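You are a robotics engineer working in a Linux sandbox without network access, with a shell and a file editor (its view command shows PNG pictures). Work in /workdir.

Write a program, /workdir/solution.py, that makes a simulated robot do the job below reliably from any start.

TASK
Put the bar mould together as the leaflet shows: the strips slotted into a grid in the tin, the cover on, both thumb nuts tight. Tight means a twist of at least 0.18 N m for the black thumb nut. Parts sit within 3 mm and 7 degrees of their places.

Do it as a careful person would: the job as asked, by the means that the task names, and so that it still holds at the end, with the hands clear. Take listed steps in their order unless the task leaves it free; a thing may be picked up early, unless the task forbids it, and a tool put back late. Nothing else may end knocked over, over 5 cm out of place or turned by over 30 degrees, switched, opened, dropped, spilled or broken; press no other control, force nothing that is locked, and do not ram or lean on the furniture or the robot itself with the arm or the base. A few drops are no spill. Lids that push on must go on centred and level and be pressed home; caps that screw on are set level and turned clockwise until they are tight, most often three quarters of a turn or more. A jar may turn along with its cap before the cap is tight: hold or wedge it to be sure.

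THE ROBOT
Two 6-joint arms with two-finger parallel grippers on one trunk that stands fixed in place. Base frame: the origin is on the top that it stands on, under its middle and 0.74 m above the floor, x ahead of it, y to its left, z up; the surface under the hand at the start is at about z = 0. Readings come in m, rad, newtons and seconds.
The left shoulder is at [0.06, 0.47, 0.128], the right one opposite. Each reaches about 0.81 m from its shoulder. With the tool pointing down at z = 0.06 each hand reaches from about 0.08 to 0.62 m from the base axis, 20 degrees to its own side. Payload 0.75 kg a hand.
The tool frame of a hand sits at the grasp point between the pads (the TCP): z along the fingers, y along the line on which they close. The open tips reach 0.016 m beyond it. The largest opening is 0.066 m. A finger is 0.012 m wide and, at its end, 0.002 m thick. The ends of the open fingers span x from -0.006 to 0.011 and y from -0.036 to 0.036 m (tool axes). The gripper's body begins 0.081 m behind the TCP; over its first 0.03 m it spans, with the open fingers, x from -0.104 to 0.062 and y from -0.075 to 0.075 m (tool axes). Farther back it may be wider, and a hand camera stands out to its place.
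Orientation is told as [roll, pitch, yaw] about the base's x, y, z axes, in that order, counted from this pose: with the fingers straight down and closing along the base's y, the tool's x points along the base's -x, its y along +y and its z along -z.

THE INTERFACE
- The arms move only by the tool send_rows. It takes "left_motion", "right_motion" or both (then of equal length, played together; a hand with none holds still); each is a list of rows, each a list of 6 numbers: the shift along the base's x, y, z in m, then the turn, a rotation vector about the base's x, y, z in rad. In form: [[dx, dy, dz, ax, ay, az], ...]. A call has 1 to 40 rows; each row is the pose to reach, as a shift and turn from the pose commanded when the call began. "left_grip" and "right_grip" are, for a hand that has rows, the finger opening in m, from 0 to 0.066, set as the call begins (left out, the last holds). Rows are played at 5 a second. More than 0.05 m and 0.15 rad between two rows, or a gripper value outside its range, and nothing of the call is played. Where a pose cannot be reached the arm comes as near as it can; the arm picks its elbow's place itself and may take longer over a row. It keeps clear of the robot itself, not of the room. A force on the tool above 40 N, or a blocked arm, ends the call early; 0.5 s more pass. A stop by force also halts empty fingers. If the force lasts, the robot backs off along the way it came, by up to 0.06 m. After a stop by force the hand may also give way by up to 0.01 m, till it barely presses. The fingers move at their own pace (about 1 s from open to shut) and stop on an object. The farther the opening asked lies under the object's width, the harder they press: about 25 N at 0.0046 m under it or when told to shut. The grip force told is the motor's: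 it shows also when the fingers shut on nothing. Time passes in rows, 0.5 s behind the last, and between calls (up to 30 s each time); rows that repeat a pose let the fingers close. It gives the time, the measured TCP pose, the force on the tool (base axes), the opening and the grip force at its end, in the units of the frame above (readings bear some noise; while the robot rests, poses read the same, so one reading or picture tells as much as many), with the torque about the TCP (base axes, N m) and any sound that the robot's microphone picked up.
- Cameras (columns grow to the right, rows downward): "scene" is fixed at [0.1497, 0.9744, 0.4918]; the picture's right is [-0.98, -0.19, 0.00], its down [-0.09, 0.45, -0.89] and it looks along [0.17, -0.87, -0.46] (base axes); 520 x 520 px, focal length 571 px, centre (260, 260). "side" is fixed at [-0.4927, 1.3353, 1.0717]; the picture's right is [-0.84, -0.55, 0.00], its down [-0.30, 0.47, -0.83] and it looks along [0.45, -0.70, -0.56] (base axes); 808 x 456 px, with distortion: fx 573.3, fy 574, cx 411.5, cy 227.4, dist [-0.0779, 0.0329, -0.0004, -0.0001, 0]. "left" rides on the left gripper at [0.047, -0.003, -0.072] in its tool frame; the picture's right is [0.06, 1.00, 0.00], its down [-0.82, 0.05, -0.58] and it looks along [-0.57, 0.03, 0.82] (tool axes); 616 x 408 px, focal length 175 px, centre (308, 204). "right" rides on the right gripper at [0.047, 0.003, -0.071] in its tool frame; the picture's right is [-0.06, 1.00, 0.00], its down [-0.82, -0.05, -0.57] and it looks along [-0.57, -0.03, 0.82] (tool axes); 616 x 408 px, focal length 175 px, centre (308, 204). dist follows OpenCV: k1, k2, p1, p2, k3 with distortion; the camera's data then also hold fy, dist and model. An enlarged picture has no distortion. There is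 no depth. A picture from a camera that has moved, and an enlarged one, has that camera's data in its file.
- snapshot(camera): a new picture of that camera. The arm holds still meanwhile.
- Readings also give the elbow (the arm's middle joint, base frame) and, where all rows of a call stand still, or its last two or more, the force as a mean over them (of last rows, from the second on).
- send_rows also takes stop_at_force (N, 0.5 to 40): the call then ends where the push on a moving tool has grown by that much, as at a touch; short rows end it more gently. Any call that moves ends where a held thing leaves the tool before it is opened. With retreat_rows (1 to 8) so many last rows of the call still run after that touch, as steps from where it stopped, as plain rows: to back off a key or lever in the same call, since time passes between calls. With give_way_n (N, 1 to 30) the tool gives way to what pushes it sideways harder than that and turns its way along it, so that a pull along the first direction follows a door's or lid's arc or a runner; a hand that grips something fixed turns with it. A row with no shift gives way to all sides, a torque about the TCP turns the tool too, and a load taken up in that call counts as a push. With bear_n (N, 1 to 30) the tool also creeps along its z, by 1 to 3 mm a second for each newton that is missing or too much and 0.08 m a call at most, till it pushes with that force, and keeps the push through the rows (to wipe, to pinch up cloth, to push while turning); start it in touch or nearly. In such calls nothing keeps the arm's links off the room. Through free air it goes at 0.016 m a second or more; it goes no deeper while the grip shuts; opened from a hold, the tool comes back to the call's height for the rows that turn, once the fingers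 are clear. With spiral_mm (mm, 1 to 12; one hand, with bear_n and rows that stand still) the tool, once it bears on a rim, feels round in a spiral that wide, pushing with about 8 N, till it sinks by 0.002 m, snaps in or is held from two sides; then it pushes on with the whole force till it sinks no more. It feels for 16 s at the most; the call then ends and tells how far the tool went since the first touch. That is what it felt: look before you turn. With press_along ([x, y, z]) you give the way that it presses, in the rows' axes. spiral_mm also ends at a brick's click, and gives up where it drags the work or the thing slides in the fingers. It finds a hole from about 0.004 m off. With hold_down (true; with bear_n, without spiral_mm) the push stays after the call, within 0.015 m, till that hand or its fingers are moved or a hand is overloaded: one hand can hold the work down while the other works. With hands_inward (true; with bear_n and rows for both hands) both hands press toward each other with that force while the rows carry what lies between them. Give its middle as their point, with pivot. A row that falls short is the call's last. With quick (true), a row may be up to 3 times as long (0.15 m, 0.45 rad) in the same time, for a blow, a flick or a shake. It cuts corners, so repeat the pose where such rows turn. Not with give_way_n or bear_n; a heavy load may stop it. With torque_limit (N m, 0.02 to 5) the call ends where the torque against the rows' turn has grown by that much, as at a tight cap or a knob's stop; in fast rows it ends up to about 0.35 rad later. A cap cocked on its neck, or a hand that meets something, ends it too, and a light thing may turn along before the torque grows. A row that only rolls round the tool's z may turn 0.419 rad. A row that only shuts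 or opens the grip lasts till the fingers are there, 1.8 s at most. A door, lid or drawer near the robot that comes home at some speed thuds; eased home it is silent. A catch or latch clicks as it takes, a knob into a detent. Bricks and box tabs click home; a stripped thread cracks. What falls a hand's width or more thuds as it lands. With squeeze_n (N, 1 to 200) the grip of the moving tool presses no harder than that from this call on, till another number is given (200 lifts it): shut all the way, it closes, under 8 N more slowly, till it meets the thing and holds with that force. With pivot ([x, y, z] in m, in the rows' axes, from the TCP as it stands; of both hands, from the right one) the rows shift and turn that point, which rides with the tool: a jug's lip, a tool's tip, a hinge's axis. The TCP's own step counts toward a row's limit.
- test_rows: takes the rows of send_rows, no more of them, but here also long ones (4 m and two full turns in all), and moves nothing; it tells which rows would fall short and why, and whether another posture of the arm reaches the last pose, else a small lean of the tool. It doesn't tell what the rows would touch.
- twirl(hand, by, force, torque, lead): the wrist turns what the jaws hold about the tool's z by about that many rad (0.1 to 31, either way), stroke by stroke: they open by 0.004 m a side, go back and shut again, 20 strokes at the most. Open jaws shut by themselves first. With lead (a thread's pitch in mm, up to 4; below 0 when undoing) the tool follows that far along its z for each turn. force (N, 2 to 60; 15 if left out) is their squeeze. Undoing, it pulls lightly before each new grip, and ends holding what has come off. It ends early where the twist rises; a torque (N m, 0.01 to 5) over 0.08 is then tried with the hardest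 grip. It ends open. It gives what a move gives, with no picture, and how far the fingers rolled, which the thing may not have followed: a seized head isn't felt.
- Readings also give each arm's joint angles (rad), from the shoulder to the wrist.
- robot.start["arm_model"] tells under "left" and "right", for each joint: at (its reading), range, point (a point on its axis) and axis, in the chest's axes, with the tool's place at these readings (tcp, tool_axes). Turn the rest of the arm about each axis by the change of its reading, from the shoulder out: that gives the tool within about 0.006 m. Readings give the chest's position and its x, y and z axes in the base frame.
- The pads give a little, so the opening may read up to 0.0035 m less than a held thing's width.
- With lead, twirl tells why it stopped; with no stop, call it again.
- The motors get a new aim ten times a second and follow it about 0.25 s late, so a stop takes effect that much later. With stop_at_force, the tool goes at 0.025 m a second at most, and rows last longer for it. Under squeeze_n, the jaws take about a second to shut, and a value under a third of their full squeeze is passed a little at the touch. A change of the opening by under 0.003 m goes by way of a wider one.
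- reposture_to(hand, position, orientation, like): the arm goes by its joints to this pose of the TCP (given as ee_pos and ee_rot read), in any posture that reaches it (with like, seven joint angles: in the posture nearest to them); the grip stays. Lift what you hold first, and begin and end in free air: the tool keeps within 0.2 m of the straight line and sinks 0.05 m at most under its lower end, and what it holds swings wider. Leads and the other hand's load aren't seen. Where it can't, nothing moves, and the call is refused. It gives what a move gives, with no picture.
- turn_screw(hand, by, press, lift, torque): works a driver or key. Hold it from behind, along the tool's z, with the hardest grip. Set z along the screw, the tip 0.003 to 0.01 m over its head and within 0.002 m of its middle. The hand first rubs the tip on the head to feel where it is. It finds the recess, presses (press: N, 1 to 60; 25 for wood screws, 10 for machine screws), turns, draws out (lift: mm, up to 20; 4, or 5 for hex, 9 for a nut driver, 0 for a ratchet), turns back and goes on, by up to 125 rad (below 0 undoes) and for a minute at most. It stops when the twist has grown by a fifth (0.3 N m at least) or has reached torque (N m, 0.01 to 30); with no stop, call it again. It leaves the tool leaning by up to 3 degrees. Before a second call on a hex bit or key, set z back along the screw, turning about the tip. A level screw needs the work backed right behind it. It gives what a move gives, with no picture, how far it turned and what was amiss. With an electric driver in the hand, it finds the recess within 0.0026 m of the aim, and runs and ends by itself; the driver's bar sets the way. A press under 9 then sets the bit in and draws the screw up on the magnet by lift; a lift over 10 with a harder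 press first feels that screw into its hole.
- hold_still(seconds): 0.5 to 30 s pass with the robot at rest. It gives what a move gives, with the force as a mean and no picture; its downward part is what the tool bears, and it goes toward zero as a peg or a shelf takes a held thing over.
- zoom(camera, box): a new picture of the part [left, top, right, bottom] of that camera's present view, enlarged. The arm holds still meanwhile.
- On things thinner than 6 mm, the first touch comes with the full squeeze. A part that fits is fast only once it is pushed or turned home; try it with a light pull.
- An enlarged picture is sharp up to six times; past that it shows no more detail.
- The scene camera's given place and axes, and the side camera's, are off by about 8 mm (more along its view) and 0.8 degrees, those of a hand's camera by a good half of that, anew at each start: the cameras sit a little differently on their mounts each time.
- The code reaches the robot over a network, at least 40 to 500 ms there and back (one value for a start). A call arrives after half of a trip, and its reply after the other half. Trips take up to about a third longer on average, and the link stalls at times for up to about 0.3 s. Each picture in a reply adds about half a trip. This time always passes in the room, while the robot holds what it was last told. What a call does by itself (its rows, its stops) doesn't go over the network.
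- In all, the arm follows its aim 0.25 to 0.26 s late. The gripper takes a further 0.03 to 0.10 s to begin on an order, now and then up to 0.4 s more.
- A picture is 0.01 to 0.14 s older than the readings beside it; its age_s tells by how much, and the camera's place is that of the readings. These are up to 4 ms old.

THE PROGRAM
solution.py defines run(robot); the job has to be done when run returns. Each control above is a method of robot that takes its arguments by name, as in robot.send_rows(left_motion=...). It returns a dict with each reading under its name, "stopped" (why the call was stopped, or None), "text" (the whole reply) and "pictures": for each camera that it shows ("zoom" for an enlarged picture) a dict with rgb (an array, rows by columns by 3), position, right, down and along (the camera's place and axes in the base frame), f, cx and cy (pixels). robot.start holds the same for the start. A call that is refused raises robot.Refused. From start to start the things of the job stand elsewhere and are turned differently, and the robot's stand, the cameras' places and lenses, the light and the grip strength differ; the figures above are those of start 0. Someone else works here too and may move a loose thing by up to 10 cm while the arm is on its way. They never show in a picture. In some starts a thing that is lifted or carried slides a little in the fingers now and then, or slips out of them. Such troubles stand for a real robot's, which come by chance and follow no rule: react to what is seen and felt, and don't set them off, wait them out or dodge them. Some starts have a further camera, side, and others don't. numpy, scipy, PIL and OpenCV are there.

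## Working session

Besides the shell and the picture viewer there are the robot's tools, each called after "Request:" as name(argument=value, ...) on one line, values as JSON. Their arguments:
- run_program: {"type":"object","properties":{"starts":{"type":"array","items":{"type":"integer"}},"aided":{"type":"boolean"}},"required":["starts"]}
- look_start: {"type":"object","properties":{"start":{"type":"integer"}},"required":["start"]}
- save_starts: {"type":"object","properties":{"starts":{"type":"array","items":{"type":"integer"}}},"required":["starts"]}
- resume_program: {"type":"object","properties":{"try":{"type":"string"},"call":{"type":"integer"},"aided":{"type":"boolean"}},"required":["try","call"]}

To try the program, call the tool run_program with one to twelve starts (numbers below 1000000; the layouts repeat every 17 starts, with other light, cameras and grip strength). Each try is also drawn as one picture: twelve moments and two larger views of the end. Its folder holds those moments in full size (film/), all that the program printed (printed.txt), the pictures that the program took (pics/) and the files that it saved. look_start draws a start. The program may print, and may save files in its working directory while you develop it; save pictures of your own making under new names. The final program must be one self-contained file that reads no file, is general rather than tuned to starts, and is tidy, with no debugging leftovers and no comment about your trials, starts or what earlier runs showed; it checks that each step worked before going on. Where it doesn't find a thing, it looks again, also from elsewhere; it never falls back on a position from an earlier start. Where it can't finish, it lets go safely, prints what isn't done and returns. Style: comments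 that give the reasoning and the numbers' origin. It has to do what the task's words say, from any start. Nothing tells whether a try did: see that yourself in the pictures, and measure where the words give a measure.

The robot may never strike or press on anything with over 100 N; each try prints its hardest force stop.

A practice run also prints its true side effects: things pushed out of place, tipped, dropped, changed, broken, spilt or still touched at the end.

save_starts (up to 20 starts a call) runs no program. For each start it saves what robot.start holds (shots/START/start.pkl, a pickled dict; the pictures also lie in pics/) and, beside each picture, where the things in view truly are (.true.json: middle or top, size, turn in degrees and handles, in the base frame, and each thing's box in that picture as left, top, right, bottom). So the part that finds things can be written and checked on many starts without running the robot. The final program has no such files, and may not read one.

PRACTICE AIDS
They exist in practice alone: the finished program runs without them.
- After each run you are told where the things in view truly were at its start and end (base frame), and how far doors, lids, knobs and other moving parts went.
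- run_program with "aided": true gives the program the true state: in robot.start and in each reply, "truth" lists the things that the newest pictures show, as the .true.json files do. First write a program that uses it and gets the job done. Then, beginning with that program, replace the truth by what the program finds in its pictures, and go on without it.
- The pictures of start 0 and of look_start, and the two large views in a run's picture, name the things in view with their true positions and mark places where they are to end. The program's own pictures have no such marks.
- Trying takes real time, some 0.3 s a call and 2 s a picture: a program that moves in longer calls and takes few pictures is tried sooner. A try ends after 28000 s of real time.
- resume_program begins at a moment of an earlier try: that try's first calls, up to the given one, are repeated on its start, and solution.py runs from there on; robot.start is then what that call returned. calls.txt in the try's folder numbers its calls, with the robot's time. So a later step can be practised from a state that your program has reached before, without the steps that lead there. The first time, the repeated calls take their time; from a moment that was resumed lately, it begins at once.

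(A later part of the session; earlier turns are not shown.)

View /workdir/runs/037_start515/film.png

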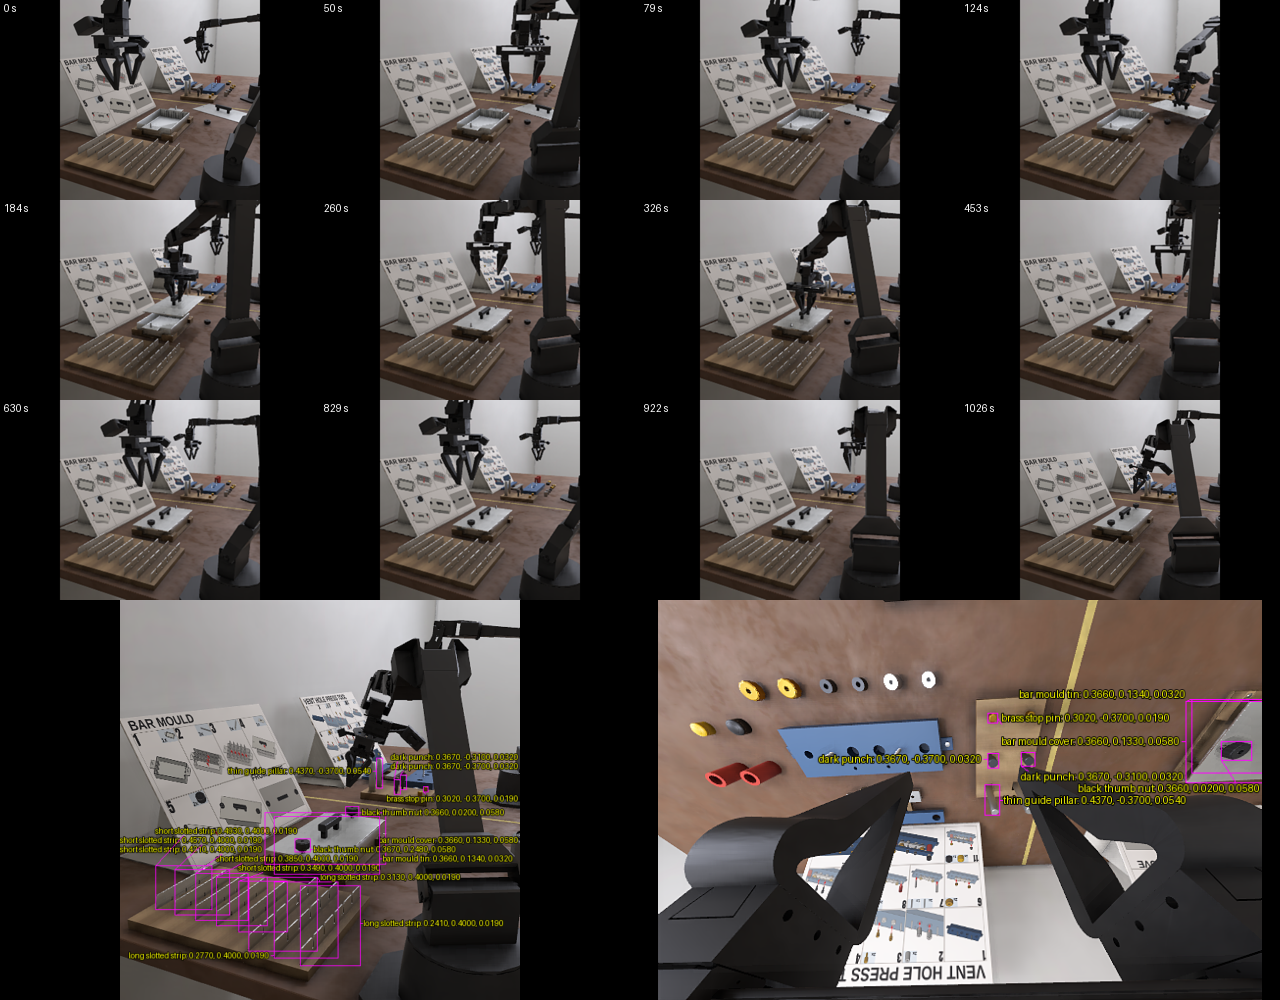

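```bash
cd /workdir && n=$(grep -n "TROUBLE the cover does not sit" runs/037_start515/trace.txt | head -1 | cut -d: -f1); sed -n "$((n-32)),$((n+45))p" runs/037_start515/trace.txt | sed -E 's/array//g; s/np.float64//g; s/ +/ /g; s/\[ /[/g; s/ \]/]/g' | cut -c1-200
```

```text
#83 go l [375.69 139.38 97.03] off [-2.29 0.81 -4.47 10.56 7.87 -1.05] F [0.8, -0.2, -8.8] w 0.0156
#84 go l [369.66 133.36 85.37] off [-0.05 0.89 0.15 5.95 5.24 -1.14] F [0.4, 0.2, 1.3] w 0.0156
#85 go l [375.69 139.38 97.03] off [-1.05 0.98 -4.82 3.94 6.02 -2.61] F [0.3, -1.0, -8.7] w 0.0156
#86 go l [369.66 133.36 85.37] off [0.41 -0.88 0.38 1.03 -6.91 0.82] F [1.5, -0.4, 3.0] w 0.0156
#87 go l [375.69 139.38 97.03] off [0.56 1.49 -5.36 6.82 5.29 6.93] F [1.2, -1.6, -8.6] w 0.0156
#88 go l [369.66 133.36 85.37] off [0.15 -1.02 -0.51 -5.2 2.12 2.83] F [-0.5, -1.2, 1.7] w 0.0156
#89 go l [375.69 139.38 97.03] off [-1.3 -0.07 -5.06 3.84 6.31 -1.14] F [0.7, -0.9, -8.8] w 0.0156
#90 go l [369.66 133.36 85.37] off [0.97 -0.8 -0.03 -0.63 -0.06 2.3] F [1.7, -1.2, 1.9] w 0.0156
#91 go l [375.69 139.38 97.03] off [0.03 1.39 -4.14 5.87 7.51 -0.76] F [0.3, 0.5, -8.1] w 0.0156
#92 go l [369.66 133.36 85.37] off [1.75 1.5 -0.07 2.98 -4.09 0.29] F [2.2, -0.8, 2.0] w 0.0156
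#93 go l [375.69 139.38 97.03] off [-1.11 2.07 -4.95 7.65 8.07 -3.13] F [0.3, -0.9, -9.0] w 0.0156
#94 go l [369.66 133.36 85.37] off [1.18 -0.04 0.65 -3.09 2.8 -3.1] F [1.1, -0.1, 1.7] w 0.0156
#95 go l [375.69 139.38 97.03] off [-2.79 0.17 -5.63 7.1 9.53 -2.72] F [0.8, -1.2, -8.1] w 0.0156
#96 go l [369.66 133.36 85.37] off [-2.19 0.79 0.03 -1.32 -3.99 1.35] F [1.4, -0.4, 1.8] w 0.0156
#97 go l [375.69 139.38 97.03] off [-0.96 0.33 -4.71 6.72 4.46 -1.63] F [-0.8, 0.8, -8.8] w 0.0156
#98 go l [369.66 133.36 85.37] off [0. -0.21 -0.44 1.62 4.52 -0.44] F [0.2, 0.6, 2.1] w 0.0156
#99 see l the cover OK 93/104 HELD tw [0.2 -0. 0.1 -2.3 0.2 0.2] st [0.2 0.4 -0.5 25.5 18.6 5.3] TRUE-B [-3. 3.6 -0.4] yaw 0.5 tilt 0/0.2
#99 see l the tin NO 0/0 tw [0. 0. 0. 0. 0. 0.] st [-12.4 -4.6 0.1 -2.1 -1.8 43.2] TRUE-B [-3. 3.6 -0.1] yaw 0.5 tilt 0/0.2
#100 go l [369.7 133.18 76.63] off [-0.05 -0.34 0.11 0.4 0.62 -0.32] F [0.7, -1.5, 1.7] w 0.0156
#101 go l [369.7 133.18 61.63] off [0.9 -1.39 4.63 -0.49 1.28 -1.68] F [0.1, 0.8, 13.1] w 0.0156
#101 >>> let_go the cover the tin clock 225.6
#102 grip l 0.04 w 0.0406 0.1
#103 go l [370.86 131.36 92.98] off [-0.69 -0.89 -2.33 0.92 2.98 1.08] F [1.0, 1.0, -6.6] w 0.0406
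#104 go l [370.17 130.46 130.65] off [-0. -0. -0.09 -1.2 -0.06 -3.22] F [0.0, -0.2, -5.9] w 0.0406
#105 see l the cover OK 169/179 tw [-2.8 -1. 0.6 -0. 0.3 -2.3] st [-2.3 -0.8 0.6 0.1 -0.4 -2.] TRUE-B [-2.8 4.2 0.3] yaw 0.7 tilt 0/0.2
#106 go l [370.86 128.85 125.] off [0.59 0.31 3.87 -0.46 -2.93 3.24] F [-6.2, 6.9, -1.6] w 0.0406
#107 go l [370.86 128.85 113.66] off [0.97 -1.59 3.83 0.31 -2.28 -1.21] F [1.1, -1.6, 3.7] w 0.0406
#108 see l the cover OK 157/197 tw [0.5 -0.3 1.1 -1.9 5.2 1.2] st [-2.2 -1. 1.1 -1.1 2.5 -1.4] TRUE-B [-2.9 3.8 -0.2] yaw 0.6 tilt 0/0.2
#109 go l [371.77 126.92 125.] off [-0.71 0.22 -4.69 7.21 7.76 0.75] F [-0.3, -0.6, -6.3] w 0.0406
#110 go l [370.99 129.19 125.] off [-2.19 -0.41 0.2 3.88 1.38 0.29] F [1.8, -1.5, -1.7] w 0.0406
#111 go l [370.99 129.19 114.21] off [0.48 -0.89 3.2 -2.29 -6.11 -0.42] F [1.1, -2.1, 3.9] w 0.0406
#112 see l the cover OK 178/180 tw [0.3 0.2 -0.2 3.3 -1.6 -1.9] st [-2.2 -0.9 1. -0.1 1.9 -1.8] TRUE-B [-2.9 3.7 -0.1] yaw 0.7 tilt 0/0.1
#112 TROUBLE the cover does not sit in its place
#112 >>> find the cover clock 247.6
#113 go l [343.97 158.88 220.] off [-0.06 0.23 -4.02 -2.9 -2.06 5.54] F [2.8, -3.5, -1.8] w 0.0662
#114 see l the tin OK 145/199 tw [-2.4 0.3 4.2 -11.8 0.4 -0.1] st [-13.2 -4.2 0.3 -2.7 -2.3 43.3] TRUE-B [-2.5 3.4 -0.3] yaw 0.5 tilt 0/0.2
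#114 match -> (([370., 132., 35.]), 90)
#115 go l [342.96 161.48 220.] off [-0.1 0.48 2.39 -3.04 -3.35 1.9] F [0.3, -1.1, -5.6] w 0.0662
#116 see l the tin OK 147/201 tw [-0.4 0.2 1.1 -7.1 -4.2 -1.3] st [-13.4 -4. 0.4 -3.1 -2.9 43.1] TRUE-B [-2.3 3.5 -0.4] yaw 0.5 tilt 0/0.2
#116 match -> (([370., 132., 35.]), 90)
#116 see l the cover OK 281/290 tw [-1.3 0.2 30. 421.7 0.7 -11.9] st [-1.3 0.2 30. 422.1 0.7 -11.9] TRUE-B [-1.9 2.3 4.1] yaw 0.7 tilt 0/0.2
#116 >>> plan the cover clock 259.1
#117 can -> True
#118 can -> True
#118 plan -> ((([-3.5, 0. , 30.5]), 0), (0.0), (([0., 0., 2.]), 0))
#118 >>> pick the cover clock 259.1
#119 go l [370.19 126.99 155.41] off [0.46 1.27 6.7 -9.82 -10.04 -2.06] F [-3.8, 4.0, -0.8] w 0.0399
#120 see l the cover OK 196/196 tw [-1. -1. 2.6 -2.2 3.1 0.6] st [-2. -1.2 30.5 421.5 2.4 -11.3] TRUE-B [-2.9 3. 3.1] yaw 0.7 tilt 0/0.1
#121 go l [371. 126.52 99.41] off [0.25 -0.18 0.57 -2.82 -5.7 -1.6] F [1.5, -1.0, 3.9] w 0.0399
#122 see l the cover OK 169/171 tw [-0.3 -0.5 1.2 -2. -0.3 -0.9] st [-2.2 -1.9 30.6 421.1 2.3 -12.2] TRUE-B [-3.5 3.2 2.7] yaw 0.7 tilt 0/0.1
#123 go l [371.48 126.26 71.83] off [-2.05 -1.31 -1.52 4.36 8.38 1.39] F [-1.9, 1.7, 1.7] w 0.0399
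#124 see l the cover OK 108/108 tw [-0. 0.4 0.1 -2.4 -4. 1.7] st [-2.4 -1.7 30.6 420.6 1.5 -11.8] TRUE-B [-3.3 3.4 2.8] yaw 0.7 tilt 0/0.1
#125 grip l 0 w 0.0153 33.1
#126 go l [370.31 124.72 97.43] off [-0.19 0.55 -9.61 13.28 11.14 -5.87] F [0.5, 0.7, -8.1] w 0.0153
#127 go l [369.58 125.67 125.] off [-0.9 0.58 1.03 -0.73 1.12 2.47] F [1.0, -0.9, -8.6] w 0.0153
#128 see l the cover OK 94/94 HELD tw [-0.3 -0.3 0.1 -7.8 1. 1.4] st [-0.3 -0.3 0.1 -7.6 1. 1.3] TRUE-B [-4. 3.1 2.] yaw 1.0 tilt 1/0.4
#128 see l the tin NO 0/0 tw [0. 0. 0. 0. 0. 0.] st [-13.6 -4.2 0.4 -3.2 -2.9 43.] TRUE-B [-2.5 3.8 -0.4] yaw 0.5 tilt 0/0.2
#128 >>> lower the cover clock 282.7
#129 go l [309.3 155.42 125.] off [0.46 -1.88 4.7 -6.83 -9.84 -6.98] F [8.1, -9.0, -1.1] w 0.0153
#130 go l [309.3 155.42 116.12] off [-1.29 -0.09 4.44 -4.87 -6.19 2.74] F [-1.4, 1.4, -0.9] w 0.0153
#131 see l the cover OK 71/94 HELD tw [-0.2 0.2 -0.3 2.2 7.6 3.1] st [-0.4 -0.1 -0.2 -5.8 7.9 4.] TRUE-B [-4.2 3. 1.9] yaw 0.2 tilt 1/0.7
#131 see l the tin NO 26/26 tw [0.4 0.3 -0.9 1.5 -1.4 0.4] st [-13.6 -4.2 0.4 -3.2 -2.9 43.] TRUE-B [-2.5 3.8 -0.4] yaw 0.5 tilt 0/0.2
#132 go l [369.37 125.37 111.39] off [1.9 1.27 -0.27 -0.88 0.28 1.62] F [-7.9, 7.6, -5.0] w 0.0153
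#133 go l [362.32 119.14 103.82] off [0.23 0.95 -0.09 0.45 2.85 2.65] F [2.0, -1.0, 2.1] w 0.0153
#134 go l [369.37 125.37 94.39] off [-0.72 -0.97 -0.08 1.46 3.57 -1.58] F [0.2, -2.2, 1.5] w 0.0153
#135 go l [362.32 119.14 103.82] off [0.27 0.14 -6.18 10.2 2.45 -2.67] F [1.5, -1.7, -7.8] w 0.0153
#136 go l [369.37 125.37 91.39] off [-0.95 -0.03 -1.25 1.67 -4.16 -5.7] F [7.4, -9.1, -0.8] w 0.0153
#137 go l [362.32 119.14 103.82] off [-0.07 1.95 -3.07 7.05 9.19 0.72] F [0.0, -1.0, -7.4] w 0.0153
#138 go l [369.37 125.37 91.39] off [-0.96 -0.79 2.12 -5.58 -1.06 -0.13] F [0.6, -1.7, 1.5] w 0.0153
#139 go l [362.32 119.14 103.82] off [-0.89 1.11 -4.86 10.89 4.01 2.47] F [1.3, 0.1, -8.4] w 0.0153
#140 go l [369.37 125.37 91.39] off [1.35 1.34 -0.2 1.37 -1.62 1.53] F [-0.4, -0.7, 1.8] w 0.0153
#141 go l [362.32 119.14 103.82] off [1.07 2.07 -4.56 5.65 4.74 5.02] F [0.6, -0.5, -8.8] w 0.0153
#142 go l [369.37 125.37 91.39] off [1.4 1.72 -1.55 0.63 0.24 4.12] F [-3.4, 2.7, -0.7] w 0.0153
#143 go l [362.32 119.14 103.82] off [-1.01 0.84 -3.79 7.72 8.62 1.76] F [1.5, -0.7, -8.8] w 0.0153
#144 go l [369.37 125.37 91.39] off [-0.6 -1.26 1.97 -3.25 0.33 -3.1] F [0.6, -0.5, 2.3] w 0.0153
#145 go l [362.32 119.14 103.82] off [-1.45 0.16 -5.55 9.47 9.23 4.3] F [0.8, -1.9, -8.0] w 0.0153
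#146 go l [369.37 125.37 91.39] off [0.01 -1.05 3.35 -5.35 0.06 2.54] F [3.8, -4.8, 0.8] w 0.0153
#147 go l [362.32 119.14 103.82] off [-1.67 0.79 -5.9 12.97 3.55 3.36] F [0.3, -0.1, -7.9] w 0.0153
```

```bash
cd /workdir && cat src/10_base.py src/50_arm.py
```

```text
"""Put the bar mould together: 3 long strips, 5 short strips, the cover, 2 thumb nuts.

The slots and holes leave about a millimetre of play, while the arms' readings are off by several
millimetres and degrees. So the hands' cameras do the measuring:

1. Pictures from high up are joined into maps of the table, in which each thing is searched for.
2. The edges of a thing's known shape are fitted to every picture of it, lying or held.
3. One Kalman filter takes in all fits, and so learns the things' poses and the arms' errors.

The arm nearer to the tin does the work; the other hands over, by way of the table, what lies too
far off. Every step is checked by sight or by feel, and is begun anew if it has not worked.
"""
from itertools import cycle, islice

import cv2
import numpy as np
from scipy import fft, ndimage
from scipy.spatial.transform import Rotation

MM = 0.001
DEG = np.pi / 180
inv = np.linalg.inv
norm = np.linalg.norm


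class Trouble(Exception):
    """A step did not work; the text says which."""


# ---------------------------------------------------------------- poses (4 x 4 matrices)

FINGERS_DOWN = np.diag([-1.0, 1.0, -1.0])


def spin(vector):
    return cv2.Rodrigues(np.asarray(vector, float))[0]


def rotvec(matrix):
    return Rotation.from_matrix(matrix).as_rotvec()


def nearest_rotation(matrix):
    left, _, right = np.linalg.svd(matrix)
    return left @ right


def frame(position=(0, 0, 0), axes=np.eye(3)):
    pose = np.eye(4)
    pose[:3, :3], pose[:3, 3] = axes, position
    return pose


def upright(position, yaw=0.0):
    return frame(position, spin([0, 0, yaw]))


def hand_pose(position, yaw=0.0, lean=0.0):
    """Fingers down, the camera on the -x side at yaw 0; a lean brings it over the fingers."""
    return frame(position, spin([0, 0, yaw]) @ spin([0, lean, 0]) @ FINGERS_DOWN)


def twist(step):
    return frame(step[:3], spin(step[3:]))


def untwist(pose):
    return np.r_[pose[:3, 3], rotvec(pose[:3, :3])]


def shifted(pose, step):
    """The pose moved along, and turned on the spot about, the base's axes."""
    turn = spin(step[3:]) if len(step) == 6 else np.eye(3)
    return frame(pose[:3, 3] + step[:3], turn @ pose[:3, :3])


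def raised(pose, height):
    return shifted(pose, [0, 0, height])


def gap(start, end):
    """The step for which shifted(start, step) is end."""
    return np.r_[end[:3, 3] - start[:3, 3], rotvec(end[:3, :3] @ start[:3, :3].T)]


def carry(pose, points):
    return np.asarray(points, float) @ pose[:3, :3].T + pose[:3, 3]


def heading(pose):
    return np.arctan2(pose[1, 0], pose[0, 0])


def wrapped(angle):
    return (angle + np.pi) % (2 * np.pi) - np.pi


# ---------------------------------------------------------------- the arms

class Chain:
    """The six moving joints of an arm, from the arm model of the start."""

    def __init__(self, start, side):
        model, chest = start["arm_model"][side], np.array(start["chest position"])
        self.moving = moving = np.ptp(model["range"], axis=1) > 0
        self.zero, self.range = np.array(model["at"])[moving], np.array(model["range"])[moving]
        self.points = np.array(model["point"])[moving] + chest
        axes = np.array(model["axis"])[moving]
        self.axes = axes / norm(axes, axis=1)[:, None]
        self.tool = frame(model["tcp"] + chest, nearest_rotation(np.transpose(model["tool_axes"])))

    def walk(self, angles):
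        """The tool's pose, and a point on each joint's axis with its direction."""
        pose, points, axes = np.eye(4), [], []
        for point, axis, angle in zip(self.points, self.axes, angles - self.zero):
            points.append(pose[:3, :3] @ point + pose[:3, 3])
            axes.append(pose[:3, :3] @ axis)
            turn = spin(axis * angle)
            pose = pose @ frame(point - turn @ point, turn)
        return pose @ self.tool, np.array(points), np.array(axes)

    def pose(self, angles):
        return self.walk(angles)[0]

    def angles(self, pose, near):
        """Newton's method from a nearby posture; None where the pose is out of reach."""
        for _ in range(40):
            reached, points, axes = self.walk(near)
            off = gap(reached, pose)
            if np.abs(off).max() < 1e-6:
                return near
            jacobian = np.c_[np.cross(axes, reached[:3, 3] - points), axes].T
            step = np.linalg.solve(jacobian.T @ jacobian + 1e-7 * np.eye(6), jacobian.T @ off)
            near = near + step / max(np.abs(step).max() / 0.3, 1)
        return None

    def levers(self, angles):
        """Gravity's lever at each joint, for the mass of the hand and for that of the elbow."""
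        pose, points, axes = self.walk(angles)
        hand = np.cross(axes, carry(pose, [0, 0, -0.1]) - points)[:, 2]
        elbow = np.cross(axes[1], points[2] - points[1])[2]
        return hand, elbow


# Before a joint moves, its command must lead it by its friction and by gravity's pull
# (rad, and rad for each metre of lever; both fitted to commands and readings).
PLAY = np.array([2.0, 9.5, 6.5, 2.6, 3.2, 2.4]) * 1e-3
DROOP = np.array([0, 35, 35, 0, 0, 0]) * 1e-3
FLIP = 2.5e-3                   # a smaller turning round is mostly the readings' noise
RUN_UP = np.array([12, 12, 15, 20, 20, 20]) * 1e-3      # well over a joint's jump of 9e-3
# What the constant errors leave unexplained, fading over 0.15 m or 1 rad of travel.
STRAY = np.r_[[0.4 * MM] * 3, [0.002] * 3]
STRETCHED = 0.4                 # the elbow's angle 3 mm short of full reach
BENT = np.array([0, 0, 1.7, 0, 1.5, 0])     # elbow up, fingers down
TRAVEL = 0.125                  # with the TCP this high, what it holds clears the studs by 3 cm
WIDE_OPEN = 66 * MM
FINGERTIP = 16.5 * MM           # beyond the TCP
VIEW = [103, 0, 513, 272]       # the part of a hand's picture that the gripper leaves most free


def aloft(pose):
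    return raised(pose, max(TRAVEL - pose[2, 3], 0))


def stations(start, goal):
    """Up, across and down; a short way is gone straight."""
    way = gap(start, goal)
    if norm(way[:2]) < 10 * MM and norm(way[3:]) < 0.1:
        return [goal]
    return [aloft(pose) for pose in (start, goal) if pose[2, 3] < TRAVEL - 8 * MM] + [goal]


def camera_pose(picture):
    axes = np.transpose([picture["right"], picture["down"], picture["along"]])
    return frame(picture["position"], nearest_rotation(axes))


class Arm:
    """Moves and sees in true poses, that is, with the believed errors taken out."""

    def __init__(self, robot, side, belief):
        self.robot, self.side, self.belief = robot, side, belief
        self.chain = Chain(robot.start, side)
        self.shoulder = self.chain.points[0]
        self.home = hand_pose([0.3, 0.9 * self.shoulder[1], 0.25])
        self.mount = inv(self.pose_read(robot.start)) @ camera_pose(robot.start["pictures"][side])
        self.zeros, self.sag, self.load, self.skew, self.stray = ((side, n) for n in range(5))
        # The hand is 2 to 6 degrees off: so much for each joint's zero (rad) and sag (rad for each
        # metre of lever). The camera's mount is some 5 mm and half a degree off, more in depth.
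        belief.renew(self.zeros, [0.04] * 6)
        belief.renew(self.sag, [0.08] * 5)
        belief.renew(self.load, [0] * 5)
        belief.renew(self.skew, [4 * MM, 4 * MM, 9 * MM, 0.01, 0.01, 0.01])
        belief.renew(self.stray, STRAY)
        self.angles, self.slack, self.mounts = self.chain.zero, np.zeros(6), []
        self.calibrated = False
        self.take(robot.start)
        self.axis = self.command[:3, 2]

    # ---- where it is

    def pose_read(self, reply):
        turn = Rotation.from_euler("xyz", reply[self.side + "_ee_rot"]).as_matrix()
        return frame(reply[self.side + "_ee_pos"], turn @ FINGERS_DOWN)

    def take(self, reply):
        """Read a reply. Joints and pose bear separate noise, so their mean is used."""
        self.reply, self.opening = reply, reply[self.side + "_width"]
        told = np.array(reply[self.side + "_joint angles"])[self.chain.moving]
        solved = self.chain.angles(self.pose_read(reply), told)
        before, self.angles = self.angles, told if solved is None else (told + solved) / 2
        way = gap(self.chain.pose(before), self.chain.pose(self.angles))
        keep = np.exp(-norm(way[:3]) / 0.15 - norm(way[3:]))
        self.belief.fade(self.stray, keep, STRAY * np.sqrt(1 - keep ** 2))
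        # Rows count from the command, which is taken to lead the joints as in free air.
        self.command = self.command_for(self.angles, self.slack)

    def errors(self, angles):
        hand, elbow = self.chain.levers(angles)
        sag = self.belief[self.sag] + self.belief[self.load]
        return self.belief[self.zeros] + np.r_[0, sag[:4], 0] * hand + np.eye(6)[1] * sag[4] * elbow

    def pose(self, angles=None):
        angles = self.angles if angles is None else angles
        return shifted(self.chain.pose(angles + self.errors(angles)), self.belief[self.stray])

    def camera(self, angles=None):
        return self.pose(angles) @ self.mount @ twist(self.belief[self.skew])

    def keys(self):
        return [self.zeros, self.sag, self.load, self.stray]

    def posture(self, pose, near=None, spare=0.03):
        """The joint readings at which the tool truly has this pose, with so many rad to spare."""
        near = self.angles if near is None else near
        true = self.chain.angles(shifted(pose, -self.belief[self.stray]), near + self.errors(near))
        if true is not None:
            angles = wrapped(true - self.errors(true - self.errors(true)))
            low, high = self.chain.range.T
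            if np.all((angles > low + spare) & (angles < high - spare)) \
                    and true[2] > STRETCHED + 3 * spare:
                return angles
        raise Trouble(f"the {self.side} arm does not reach {pose[:3, 3].round(3)}")

    def distance(self, point):
        return norm(point[:2] - self.shoulder[:2])

    # ---- planning

    def route(self, first, goal, step, turn=0.09):
        """Postures from first to goal, along a straight line that does not cut in toward the
        shoulder. The tool turns as the joints would, which keeps the wrist within its range."""
        start, last = self.pose(first), self.posture(goal, first)
        ends = np.array([start[:3, 3], goal[:3, 3]]) - self.shoulder
        count = int(max(norm(ends[1] - ends[0]) / step, np.abs(last - first).max() / turn,
                        norm(gap(start, goal)[3:]) / turn)) + 1
        postures = [first]
        for share in np.arange(1, count + 1) / count:
            point = ends[0] + share * (ends[1] - ends[0])
            point[:2] *= max(norm(ends[:, :2], axis=1).min() / norm(point[:2]), 1)
            axes = self.pose(first + share * (last - first))[:3, :3]
            postures.append(self.posture(frame(self.shoulder + point, axes), postures[-1]))
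        return postures[1:]

    def reaches(self, pose):
        """With enough to spare for corrections: 0.15 rad a joint, about 15 mm of stretch."""
        try:
            self.posture(aloft(pose), self.posture(pose, spare=0.15), spare=0.1)
        except Trouble:
            return False
        return True

    def can(self, *goals):
        """Whether the robot, which keeps clear of itself, would travel to these poses in turn."""
        postures, rows = [self.angles], [np.zeros(6)]
        try:
            for goal in goals:
                inward = (self.shoulder - goal[:3, 3]) * [1, 1, 0] / self.distance(goal[:3, 3])
                margin = shifted(goal, 6 * MM * inward - [0, 0, 4 * MM])
                for station in (*stations(self.pose(postures[-1]), goal), margin):
                    postures += self.route(postures[-1], station, 0.15, 0.8)
        except Trouble:
            return False
        for angles in postures[1:]:
            row = gap(self.command, self.chain.pose(angles))
            beyond = row - 2 * np.pi * np.r_[0, 0, 0, row[3:]] / (norm(row[3:]) + 1e-9)
            rows.append(min(row, beyond, key=lambda candidate: norm(candidate - rows[-1])))
        answer = self.robot.test_rows(**{self.side + "_motion": np.array(rows[1:41]).tolist()})
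        return "short by" not in answer["text"]

    # ---- moving

    def command_for(self, angles, slack):
        return self.chain.pose(angles + slack + DROOP * self.chain.levers(angles)[0])

    def send(self, rows, grip=None, **options):
        """Play rows. Only a torque limit that was asked for may stop them; True if it did."""
        options[self.side + "_motion"] = np.asarray(rows, float).tolist()
        if grip is not None:
            options[self.side + "_grip"] = float(grip)
        self.take(self.robot.send_rows(**options))
        stopped = self.reply["stopped"]
        self.axis = spin(rows[-1][3:]) @ self.axis
        if stopped:     # the robot then takes the measured pose for its command
            self.command = self.pose_read(self.reply)
            self.axis = self.command[:3, 2]
        if stopped and not ("torque_limit" in options and "torque" in stopped):
            raise Trouble(stopped)
        return bool(stopped)

    def unfold(self):
        """Go home by the joints, which also works from full stretch and fixes the command."""
        if self.angles[2] < STRETCHED:
            # A straight elbow may fold either way; with the wrist at its stop, only upward.
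            stop = np.r_[self.angles[:4], self.chain.range[4, 1], self.angles[5]]
            folded = stop + [0, -0.3, 0.6, 0, 0, 0]
            postures = np.r_[np.linspace(self.angles, stop, 6), np.linspace(stop, folded, 7)]
            self.send([gap(self.command, self.chain.pose(angles)) for angles in postures])
        like = np.zeros(len(self.chain.moving))
        like[self.chain.moving] = self.chain.angles(self.home, BENT)
        try:
            self.take(self.robot.reposture_to(hand=self.side, position=self.home[:3, 3].tolist(),
                                              orientation=[0, 0, 0], like=like.tolist()))
            self.axis = self.home[:3, 2]
        except self.robot.Refused:
            self.travel(self.home)

    def go(self, goal, step=25 * MM, grip=None, touching=False):
        """In a straight line, by about step a row. A move that may end in touch keeps its push."""
        postures = self.route(self.angles, goal, step)
        if len(postures) > 30:      # keeps a call under half a turn
            self.go(self.pose(postures[len(postures) // 2]), step, grip, touching)
            return self.go(goal, step, None, touching)
        commands = []
        for before, after in zip([self.angles] + postures, postures + postures[-1:]):
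            self.slack = np.clip(self.slack + (after - before) * PLAY / FLIP, -PLAY, PLAY)
            commands.append(self.command_for(after, self.slack))
        self.send([gap(self.command, pose) for pose in commands], grip)
        if "short by" in self.reply["text"]:
            raise Trouble(f"the {self.side} arm fell short")
        # A joint that overshot rests within its play.
        self.slack = np.clip(self.slack + postures[-1] - self.angles, -PLAY, PLAY)
        self.command = commands[-1] if touching else self.command_for(self.angles, self.slack)

    def travel(self, goal, grip=None):
        for station in stations(self.pose(), goal):
            self.go(station, grip=grip)

    def approach(self, goal, probes, within):
        """Come down to goal until the probes (tool frame) are that near their places sideways.

        The joints stick and slip, so a small correction misses by as much as it mends. A run-up
        in which every joint slides repeats to 0.6 mm, and its miss can be aimed off."""
        there = self.posture(goal)
        way = self.posture(raised(goal, 12 * MM)) - there
        run_up = self.pose(there + np.where(way < 0, -1, 1) * np.maximum(np.abs(way), RUN_UP))
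        for attempt in range(9):
            target = raised(goal, 3 * MM * (attempt == 0))      # the first miss may be that large
            self.go(run_up, step=8 * MM, touching=attempt > 0)
            self.go(target, step=4 * MM, touching=True)
            off = (carry(self.pose(), probes) - carry(target, probes)) * [1, 1, 0.4]
            if attempt and norm(off, axis=1).max() < within * (1 + attempt / 12):
                return
            self.command = shifted(self.command,
                                   gap(target, self.pose()) * max(0.8 - 0.2 * attempt, 0.4))

    def roll(self, wrist, step, sink=0.0, **options):
        """Turn about the tool's z till the last joint reads wrist; down is clockwise.

        The axis must be the very one commanded. Half a degree off, the turn would swing the
        wrist round, the large joints would change their play and the hand its height by 7 mm."""
        by = self.angles[5] - wrist
        count = int(abs(by) / step) + 1
        whole = np.r_[self.axis * sink, self.axis * by]
        stopped = self.send(np.outer(np.arange(1, count + 1) / count, whole), **options)
        if stopped:
            self.relax()
        return stopped

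    def relax(self):
        """Put the command in the middle of the joints' play, so that a jolt moves none of them."""
        row = gap(self.command, self.command_for(self.angles, np.zeros(6)))
        self.slack = np.zeros(6)
        self.send([row])

    def wind_up(self):
        """Turn on by 32 degrees, of which a seated nut follows about half before the pads slip.

        Gives the twist that it stood at rest on the way: a median, as each reading has 0.03 N m
        of noise and dips when a lobe passes. The nut only gets tighter from step to step."""
        twists = []
        for _ in range(8):
            self.roll(self.angles[5] - 0.07, 0.03)
            twists.append(self.reply[self.side + "_torque"][2])
        return np.median(twists)

    def grip(self, opening, squeeze=200):
        command = self.command
        self.send(np.zeros((1, 6)), opening, squeeze_n=squeeze)
        self.command = command

    # ---- seeing

    def look(self, *boxes):
        tiles = [self.robot.zoom(camera=self.side, box=list(box))["pictures"]["zoom"]
                 for box in boxes or [VIEW]]
        # The picture's place is a third reading, once the mount that it assumes is averaged out.
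        told = camera_pose(tiles[0])
        self.mounts.append(untwist(inv(self.chain.pose(self.angles) @ self.mount) @ told))
        tool = told @ inv(self.mount @ twist(np.mean(self.mounts, axis=0)))
        self.angles = self.angles + (self.chain.angles(tool, self.angles) - self.angles) / 3
        picture = Picture(tiles)
        if not self.calibrated and self.opening > WIDE_OPEN - MM:
            self.calibrate(picture)
        self.hide_fingers(picture)
        return picture

    def hide_fingers(self, picture):
        into_camera = inv(self.mount @ twist(self.belief[self.skew]))
        for side in SIGNS:
            corners = picture.project(carry(into_camera, finger_corners(self.opening, side)))
            outer, front, back, inner = corners
            # The knuckle bulges out level with the point up the outer edge.
            far = 10 * picture.f
            picture.hide([outer + [side * far, 0], outer, front, back, back + 10 * (inner - back),
                          outer + [side * far, far]])

    def calibrate(self, picture):
        """The open fingers are a known shape at a known place, which shows how the camera sits."""
        def pose_of():
            return inv(self.mount @ twist(self.belief[self.skew]))

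        pose, spread = self.belief.expect(pose_of, [self.skew])
        fit = Fit(picture, finger_edges(WIDE_OPEN), pose, spread + np.diag(FIT_FLOOR ** 2) * 4)
        self.calibrated = fit.good.mean() > 0.6
        if self.calibrated:
            self.belief.absorb(pose_of, [self.skew], fit)

    def view_of(self, thing):
        """The thing's pose in the camera's frame as a function, and the unknowns in it."""
        return lambda: inv(self.camera()) @ thing.pose(), self.keys() + [self.skew] + thing.keys()

    def fit(self, picture, thing, guessed=None):
        """Fit within somewhat more than the believed doubt. Where the pose was guessed from this
        very picture, the search keeps that near to it."""
        pose, spread = self.belief.expect(*self.view_of(thing))
        spread = 2 * spread + np.diag(FIT_FLOOR ** 2) * 9
        if guessed is not None:
            spread = inv(inv(spread) + np.diag(guessed ** -2.0))
        return Fit(picture, thing.edges, pose, spread)

    def see(self, picture, thing, least=0.6, guessed=None):
        """Fit a thing, and believe the fit if that share of the edges in view is found."""
        fit = self.fit(picture, thing, guessed)
        if fit.good.sum() < max(least * fit.shown.sum(), 0.15 * len(thing.edges), 8):
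            return False
        self.belief.absorb(*self.view_of(thing), fit)
        return True

    def hide(self, picture, thing):
        into_camera = inv(self.camera()) @ thing.pose()
        pixels = picture.project(carry(into_camera, thing.edges[:, :3]))
        picture.hide(cv2.convexHull(pixels[pixels.max(1) < 5e3].astype(np.float32))[:, 0])
```

```bash
cd /workdir && cat src/20_parts.py src/30_edges.py src/40_belief.py; cat tmp/lib.py
```

```text
# ---------------------------------------------------------------- the parts' sizes

# All as measured on the parts; "half" is half the length and half the width.
PITCH = 32 * MM                             # of the grid, both ways
STRIP_THICK, STRIP_HIGH = 2 * MM, 30 * MM
LONG, SHORT = 191 * MM, 127 * MM
SLOT, CHAMFER = 3.5 * MM, 2 * MM
RACK_PITCH, RACK_TOP = 36 * MM, 34 * MM     # between strips; their top edges over the table
RIM = 41 * MM                               # the tin's rim and ears over the table
TIN_HALF, EAR_HALF = np.array([99, 67]) * MM, np.array([128, 30]) * MM
STUD, STUD_HIGH = 114 * MM, 16.6 * MM       # from the tin's middle; its tip over the rim
SEATED = -1 * MM                            # a strip's top edge, from the rim
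COVER_HALF, PLATE = np.array([128, 68]) * MM, 2 * MM
HANDLE_HALF, HANDLE_TOP = np.array([40, 8]) * MM, 30 * MM
HANDLE_HIGH, HANDLE_BEND = 14 * MM, 3.5 * MM
NUT_WIDE, NUT_HIGH, BORE = 25.8 * MM, 16 * MM, 6.3 * MM
THREAD, LEAD = 6 * MM, 1 * MM               # a nut drops to this height over the cover; one turn
NEST_HALF, RACK_HALF = np.array([130, 85]) * MM, np.array([110, 160]) * MM      # the wooden holders
# ---------------------------------------------------------------- fitting edges in a picture

# How an edge looks, going outward across it.
METAL = 0    # grey metal, then brown table or wood
DARK = 1     # black plastic, then anything lighter
BAR = 2      # the middle of a strip's top face: a light bar between darker sides
CREASE = 3   # any change of shade, as where a strip's top face meets a chamfer
END = 4      # a chamfer's outer end: grey, then the dark slot or wood
VOTES = np.array([1, 1, 1, 1.5, 4])     # a strip has few ends, and a crease often does not show

ROUGH = 0.5 * MM    # the shapes are no truer than this; a nut's lobes stand out so far
FIT_FLOOR = np.r_[[0.1 * MM] * 3, [0.05 * DEG] * 3]


def line(start, end, outward, kind, spacing=3 * MM, wall=0.0, bend=0.0):
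    """Points on a straight edge, as rows of position, tangent, outward direction, kind, the
    height of the wall under the edge and the radius to which it is rounded."""
    start, end = np.asarray(start, float), np.asarray(end, float)
    length = norm(end - start)
    count = max(round(length / spacing), 1)
    return np.array([[*(start + (end - start) * (i + 0.5) / count), *((end - start) / length),
                      *outward, kind, wall, bend] for i in range(count)])


def circle(height, radius, kind, count, wall=0.0):
    angles = np.arange(count) * 2 * np.pi / count
    return np.array([[radius * c, radius * s, height, -s, c, 0, c, s, 0, kind, wall, 0]
                     for c, s in zip(np.cos(angles), np.sin(angles))])


def outline(edges, eye):
    """The edges' points as seen from there: where a wall is in view, its foot is the outline."""
    points, tangent, outward = edges[:, :3].copy(), edges[:, 3:6], edges[:, 6:9]
    down = np.cross(tangent, outward)
    down *= -np.sign(down[:, 2:])
    points += down * edges[:, 10:11] * (((eye - points) * outward).sum(1) > edges[:, 11])[:, None]
    graze = np.cross(tangent, eye - points)
    graze *= (np.sign((graze * outward).sum(1)) / norm(graze, axis=1))[:, None]
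    return np.c_[points + graze * edges[:, 11:], edges[:, 3:]]


def placed(pose, edges):
    axes = pose[:3, :3].T
    tangent, outward = edges[:, 3:6] @ axes, edges[:, 6:9] @ axes
    return np.c_[carry(pose, edges[:, :3]), tangent, outward, edges[:, 9:]]


class Picture:
    """One or more enlargements from one camera pose, joined at the scale of the first."""

    def __init__(self, tiles):
        self.f = tiles[0]["f"]
        spans = []
        for tile in tiles:
            scale = self.f / tile["f"]
            low = -np.array([tile["cx"], tile["cy"]]) * scale
            spans.append((low, low + np.array(tile["rgb"].shape[1::-1]) * scale, scale))
        origin = np.min([low for low, _, _ in spans], axis=0)
        self.size = np.round(np.max([high for _, high, _ in spans], axis=0) - origin).astype(int)
        self.centre = -origin - 0.5     # cx and cy count from the first pixel's corner
        self.rgb = np.zeros((self.size[1], self.size[0], 3), np.float32)
        for tile, (low, high, scale) in zip(tiles, spans):
            x, y = low - origin + (scale - 1) / 2
            warped = cv2.warpAffine(tile["rgb"], np.array([[scale, 0, x], [0, scale, y]]),
                                    tuple(map(int, self.size)), borderMode=cv2.BORDER_REPLICATE)
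            (left, top), (right, bottom) = np.round([low - origin, high - origin]).astype(int)
            self.rgb[top:bottom, left:right] = warped[top:bottom, left:right]
        self.hidden = np.zeros(self.rgb.shape[:2], np.uint8)

    def hide(self, corners):
        corners = np.clip(corners, -3e4, 3e4).round().astype(np.int32)
        cv2.fillPoly(self.hidden, [corners], 1)
        cv2.polylines(self.hidden, [corners], True, 1, round(self.f / 50))

    def project(self, points):
        """Pixels of points in the camera's frame; those behind it land far outside."""
        depth = points[..., 2:]
        return np.where(depth > 5 * MM, points[..., :2] / np.maximum(depth, MM) * self.f, 1e4) \
            + self.centre

    def inside(self, pixels, margin=3):
        framed = np.clip(pixels, margin, self.size - 1 - margin)
        column, row = np.moveaxis(framed.round().astype(int), -1, 0)
        return np.all(framed == pixels, axis=-1) & (self.hidden[row, column] == 0)

    def colours(self, pixels):
        pixels = pixels.astype(np.float32)
        return cv2.remap(self.rgb, pixels[..., 0], pixels[..., 1], cv2.INTER_LINEAR,
                         borderMode=cv2.BORDER_REPLICATE)


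def redness(rgb):
    """Near 0 on metal, 0.25 to 0.7 on the table and on wood; the 12 damps the grain."""
    return np.log((rgb[..., 0] + 12) / (rgb[..., 2] + 12))


class Sighting:
    """A model's edges as a pose puts them into a picture, and the evidence across each."""

    STEP = 0.5   # pixels between samples across an edge

    def __init__(self, picture, edges, pose):
        edges = outline(edges, inv(pose)[:3, 3])
        seen = placed(pose, edges)
        pixels = picture.project(seen[:, :3])
        self.index = np.flatnonzero(picture.inside(pixels))
        self.picture, self.pixels = picture, pixels[self.index]
        edges, seen = edges[self.index], seen[self.index]
        self.kind = edges[:, 9].astype(int)
        points = seen[:, :3]
        along = picture.project(points + 0.1 * MM * seen[:, 3:6]) - self.pixels
        self.along = along / (norm(along, axis=1)[:, None] + 1e-12)
        across = self.along[:, ::-1] * [-1, 1]
        outward = picture.project(points + 0.1 * MM * seen[:, 6:9]) - self.pixels
        outward = (outward * across).sum(1)
        self.across = across * np.where(outward < 0, -1, 1)[:, None]
        self.scale = np.abs(outward) / (0.1 * MM)
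        self.half_bar = np.maximum(self.scale * STRIP_THICK / 2, 1.2)
        # Pixels across the edge for each metre and radian of a twist of the model.
        push = np.c_[self.across, -(self.across * points[:, :2]).sum(1) / points[:, 2]]
        push = push * picture.f / points[:, 2:] @ pose[:3, :3]
        self.jacobian = np.c_[push, np.cross(edges[:, :3], push)]

    def scan(self, reach):
        """Rate each place within reach pixels from 0 to 1, and find the peaks' exact places."""
        half = int((reach + self.half_bar.max() + 4) / self.STEP)
        self.offsets = np.arange(-half, half + 1) * self.STEP
        grid = self.pixels[:, None] + self.across[:, None] * self.offsets[:, None]
        # Average along the edge, but stay on the strip's narrow top face at a crease.
        width = np.where(self.kind >= CREASE, 0.35, 1.0)[:, None] * self.along
        rgb = np.mean([self.picture.colours(grid + k * width[:, None]) for k in range(-2, 3)], 0)
        light = rgb.mean(2)
        rows, columns = np.indices(light.shape)

        def slope(values):   # a step of 1, blurred by one pixel, gives 1
            return ndimage.gaussian_filter1d(values, 2, axis=1, order=1, mode="nearest") * 5

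        def beside(values, pixels):
            return ndimage.map_coordinates(values, [rows, columns + pixels / self.STEP],
                                           order=1, mode="nearest")

        # Ratios tell edges apart in any light; differences place them without a bias. Each rating
        # is divided by the contrast of a weak edge of its kind. On a scale of 255, lit metal is
        # lighter than 55 and black plastic darker than 140.
        within, half_bar = beside(light, -2.0), self.half_bar[:, None]
        blue = slope(rgb[..., 2])
        ratio = slope(np.log(rgb[..., 2] + 20))
        red, reddening = rgb[..., 0], slope(redness(rgb)) / 0.25
        rating = {METAL: reddening * (within > 55),
                  DARK: np.maximum(slope(np.log(red + 20)) / 0.3, reddening) * (within < 140),
                  BAR: np.minimum(beside(ratio, -half_bar), -beside(ratio, half_bar)) / 0.25,
                  CREASE: np.abs(ratio) / 0.15, END: -ratio / 0.2}
        sharp = {METAL: slope(red) - 1.3 * blue, DARK: slope(red),
                 BAR: beside(blue, -half_bar) - beside(blue, half_bar), CREASE: np.abs(blue),
                 END: -blue}
        which = [(self.kind == kind)[:, None] for kind in rating]
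        rating, sharp = (np.select(which, list(cases.values())) for cases in (rating, sharp))
        self.rating = np.tanh(np.maximum(rating, 0)) * self.picture.inside(grid, 2)
        before, after = np.roll(sharp, 1, 1), np.roll(sharp, -1, 1)
        peak = (sharp > before) & (sharp >= after) & (sharp > 0)
        self.peaks = peak * ndimage.maximum_filter1d(self.rating, 5, axis=1)
        self.places = self.offsets + self.STEP / 2 * (before - after) \
            / np.minimum(before - 2 * sharp + after, -1e-6)

    def scores(self, twists, blur):
        """Total rating that each of these twists would reach, forgiving blur pixels."""
        size = 2 * int(blur / self.STEP) + 1
        rating = ndimage.uniform_filter1d(ndimage.maximum_filter1d(self.rating, size, axis=1),
                                          size, axis=1)
        columns = np.round((twists @ self.jacobian.T - self.offsets[0]) / self.STEP).astype(int)
        columns = np.clip(columns, 0, len(self.offsets) - 1)
        return rating[np.arange(len(rating)), columns] @ VOTES[self.kind]

    def nearest(self, window):
        """For each point the offset of the best peak near it, and whether there is one."""
        merit = self.peaks * np.exp(-0.5 * (self.offsets / window) ** 2)
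        best, rows = merit.argmax(1), np.arange(len(merit))
        return self.places[rows, best], merit[rows, best] > 0.3


class Fit:
    """The pose of a model that best explains a picture, given how far off it may be."""

    def __init__(self, picture, edges, pose, spread):
        self.twist = np.zeros(6)
        self.information, self.pull = np.zeros((6, 6)), np.zeros(6)
        self.good, self.shown = np.zeros(len(edges), bool), np.zeros(len(edges), bool)
        prior = inv(spread)
        if self.search(picture, edges, pose, spread, prior):
            self.refine(picture, edges, pose, prior)
        self.pose = pose @ twist(self.twist)

    def search(self, picture, edges, pose, spread, prior):
        """Try a shrinking cloud of poses, so that the nearest wrong edge does not catch the fit.

        Each round keeps the best 40 of 1500, till the cloud moves no edge by a pixel."""
        random = np.random.default_rng(0)
        cloud = spread * 1.5 ** 2
        for _ in range(12):
            sighting = Sighting(picture, edges, pose @ twist(self.twist))
            if not len(sighting.index):
                return False
            jacobian = sighting.jacobian
            wander = np.sqrt(((jacobian @ cloud) * jacobian).sum(1))
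            if np.percentile(wander, 95) < 0.7:
                break
            sighting.scan(min(3 * wander.max(), 90))
            steps = random.standard_normal((1500, 6)) @ np.linalg.cholesky(cloud).T
            tried = self.twist + steps
            merit = sighting.scores(steps, max(0.2 * np.median(wander), 0.5)) \
                - 0.25 * ((tried @ prior) * tried).sum(1)
            best = tried[np.argsort(-merit)[:40]]
            self.twist = best.mean(0)
            cloud = np.cov(best.T) + 0.05 * cloud
        return True

    def refine(self, picture, edges, pose, prior):
        """Least squares on the nearest peaks, in windows of so many pixels; outliers count less."""
        for window in (2.5, 2.0, 1.5, 1.5):
            sighting = Sighting(picture, edges, pose @ twist(self.twist))
            if not len(sighting.index):
                return
            sighting.scan(3 * window)
            offsets, found = sighting.nearest(window)
            jacobian, step = sighting.jacobian, np.zeros(6)
            # Neighbours on an edge share their errors, so each counts as good to 0.8 pixels only.
            trust = found * VOTES[sighting.kind] / 0.8 ** 2
            for _ in range(4):
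                misfit = offsets - jacobian @ step
                weighted = jacobian.T * trust / (1 + (misfit / (0.4 * window)) ** 2)
                information = weighted @ jacobian
                step = np.linalg.solve(information + prior, weighted @ offsets - prior @ self.twist)
            self.twist = self.twist + step
        self.information, self.pull = information, prior @ self.twist
        self.shown[sighting.index] = True
        self.good[sighting.index] = found & (np.abs(misfit) < np.maximum(sighting.scale * ROUGH, 1))


# ---------------------------------------------------------------- what is believed

def doubt(x, y, z, roll, pitch, yaw):
    """Standard deviations given in mm and degrees."""
    return np.r_[np.array([x, y, z]) * MM, np.array([roll, pitch, yaw]) * DEG]


class Belief:
    """One Kalman filter over the arms' errors and the things' poses.

    The readings are centimetres and degrees off, but off by a few constants (joint zeros, sag,
    the camera's mount). Every picture of a known shape tells about these and the shape at once.
    """

    def __init__(self):
        self.mean, self.spread, self.slots = np.zeros(0), np.zeros((0, 0)), {}

    def __getitem__(self, key):
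        return self.mean[self.slots[key]]

    def renew(self, key, deviations):
        """Begin, or begin again, with these unknowns at 0 and tied to nothing else."""
        if key not in self.slots:
            self.slots[key] = len(self.mean) + np.arange(len(deviations))
            self.mean = np.pad(self.mean, (0, len(deviations)))
            self.spread = np.pad(self.spread, (0, len(deviations)))
        self.fade(key, 0.0, deviations)

    def fade(self, key, keep, deviations):
        """Keep only a share of what is known of these unknowns, and add so much doubt: to each
        by itself or, given as rows, in ways in which they change together."""
        slots = self.slots[key]
        self.mean[slots] *= keep
        self.spread[slots] *= keep
        self.spread[:, slots] *= keep
        ways = deviations if np.ndim(deviations) == 2 else np.diag(deviations)
        self.spread[np.ix_(slots, slots)] += ways.T @ ways

    def slope(self, pose_of, keys):
        """A pose that depends on these unknowns, and its twist for a change of each."""
        pose = pose_of()
        slope = np.zeros((6, len(self.mean)))
        for slot in np.concatenate([self.slots[key] for key in set(keys)]):
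            self.mean[slot] += 1e-5
            change = inv(pose) @ pose_of()
            self.mean[slot] -= 1e-5
            slope[:, slot] = np.r_[change[:3, 3], change[2, 1], change[0, 2], change[1, 0]] / 1e-5
        return pose, slope

    def expect(self, pose_of, keys):
        pose, slope = self.slope(pose_of, keys)
        return pose, slope @ self.spread @ slope.T

    def absorb(self, pose_of, keys, fit):
        """Take in a fit of that pose; three rounds, as the first errors are not small."""
        before = self.mean.copy()
        # No picture is trusted beyond FIT_FLOOR, however many points it has.
        soften = inv(fit.information @ np.diag(FIT_FLOOR ** 2) + np.eye(6))
        information, pull = soften @ fit.information, soften @ fit.pull
        for _ in range(3):
            pose, slope = self.slope(pose_of, keys)
            off = untwist(inv(pose) @ fit.pose) + slope @ (self.mean - before)
            shared = self.spread @ slope.T
            gain = shared @ inv(information @ slope @ shared + np.eye(6))
            self.mean = before + gain @ (pull + information @ off)
        self.spread = self.spread - gain @ information @ shared.T
        self.spread = (self.spread + self.spread.T) / 2


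class Thing:
    """A rigid shape, standing free or riding on a carrier (another thing or a hand)."""

    def __init__(self, belief, name, edges, half, shape=None):
        self.belief, self.name, self.edges = belief, name, edges
        self.half, self.shape = np.array(half), shape       # its footprint; what a search matches
        self.carrier, self.base = None, None

    def put(self, pose, doubt, carrier=None):
        """Say anew where it is (base frame), and how sure that is along its own axes."""
        self.carrier = carrier
        self.base = inv(carrier.pose()) @ pose if carrier else pose
        self.belief.renew(self, doubt)

    def local(self):
        return self.base @ twist(self.belief[self])

    def pose(self):
        return self.carrier.pose() @ self.local() if self.carrier else self.local()

    def keys(self):
        return [self] + (self.carrier.keys() if self.carrier else [])
exec(open('/workdir/dev/lib.py').read().replace("os.path.dirname(os.path.dirname(os.path.abspath(__file__)))","'/workdir'"))
```

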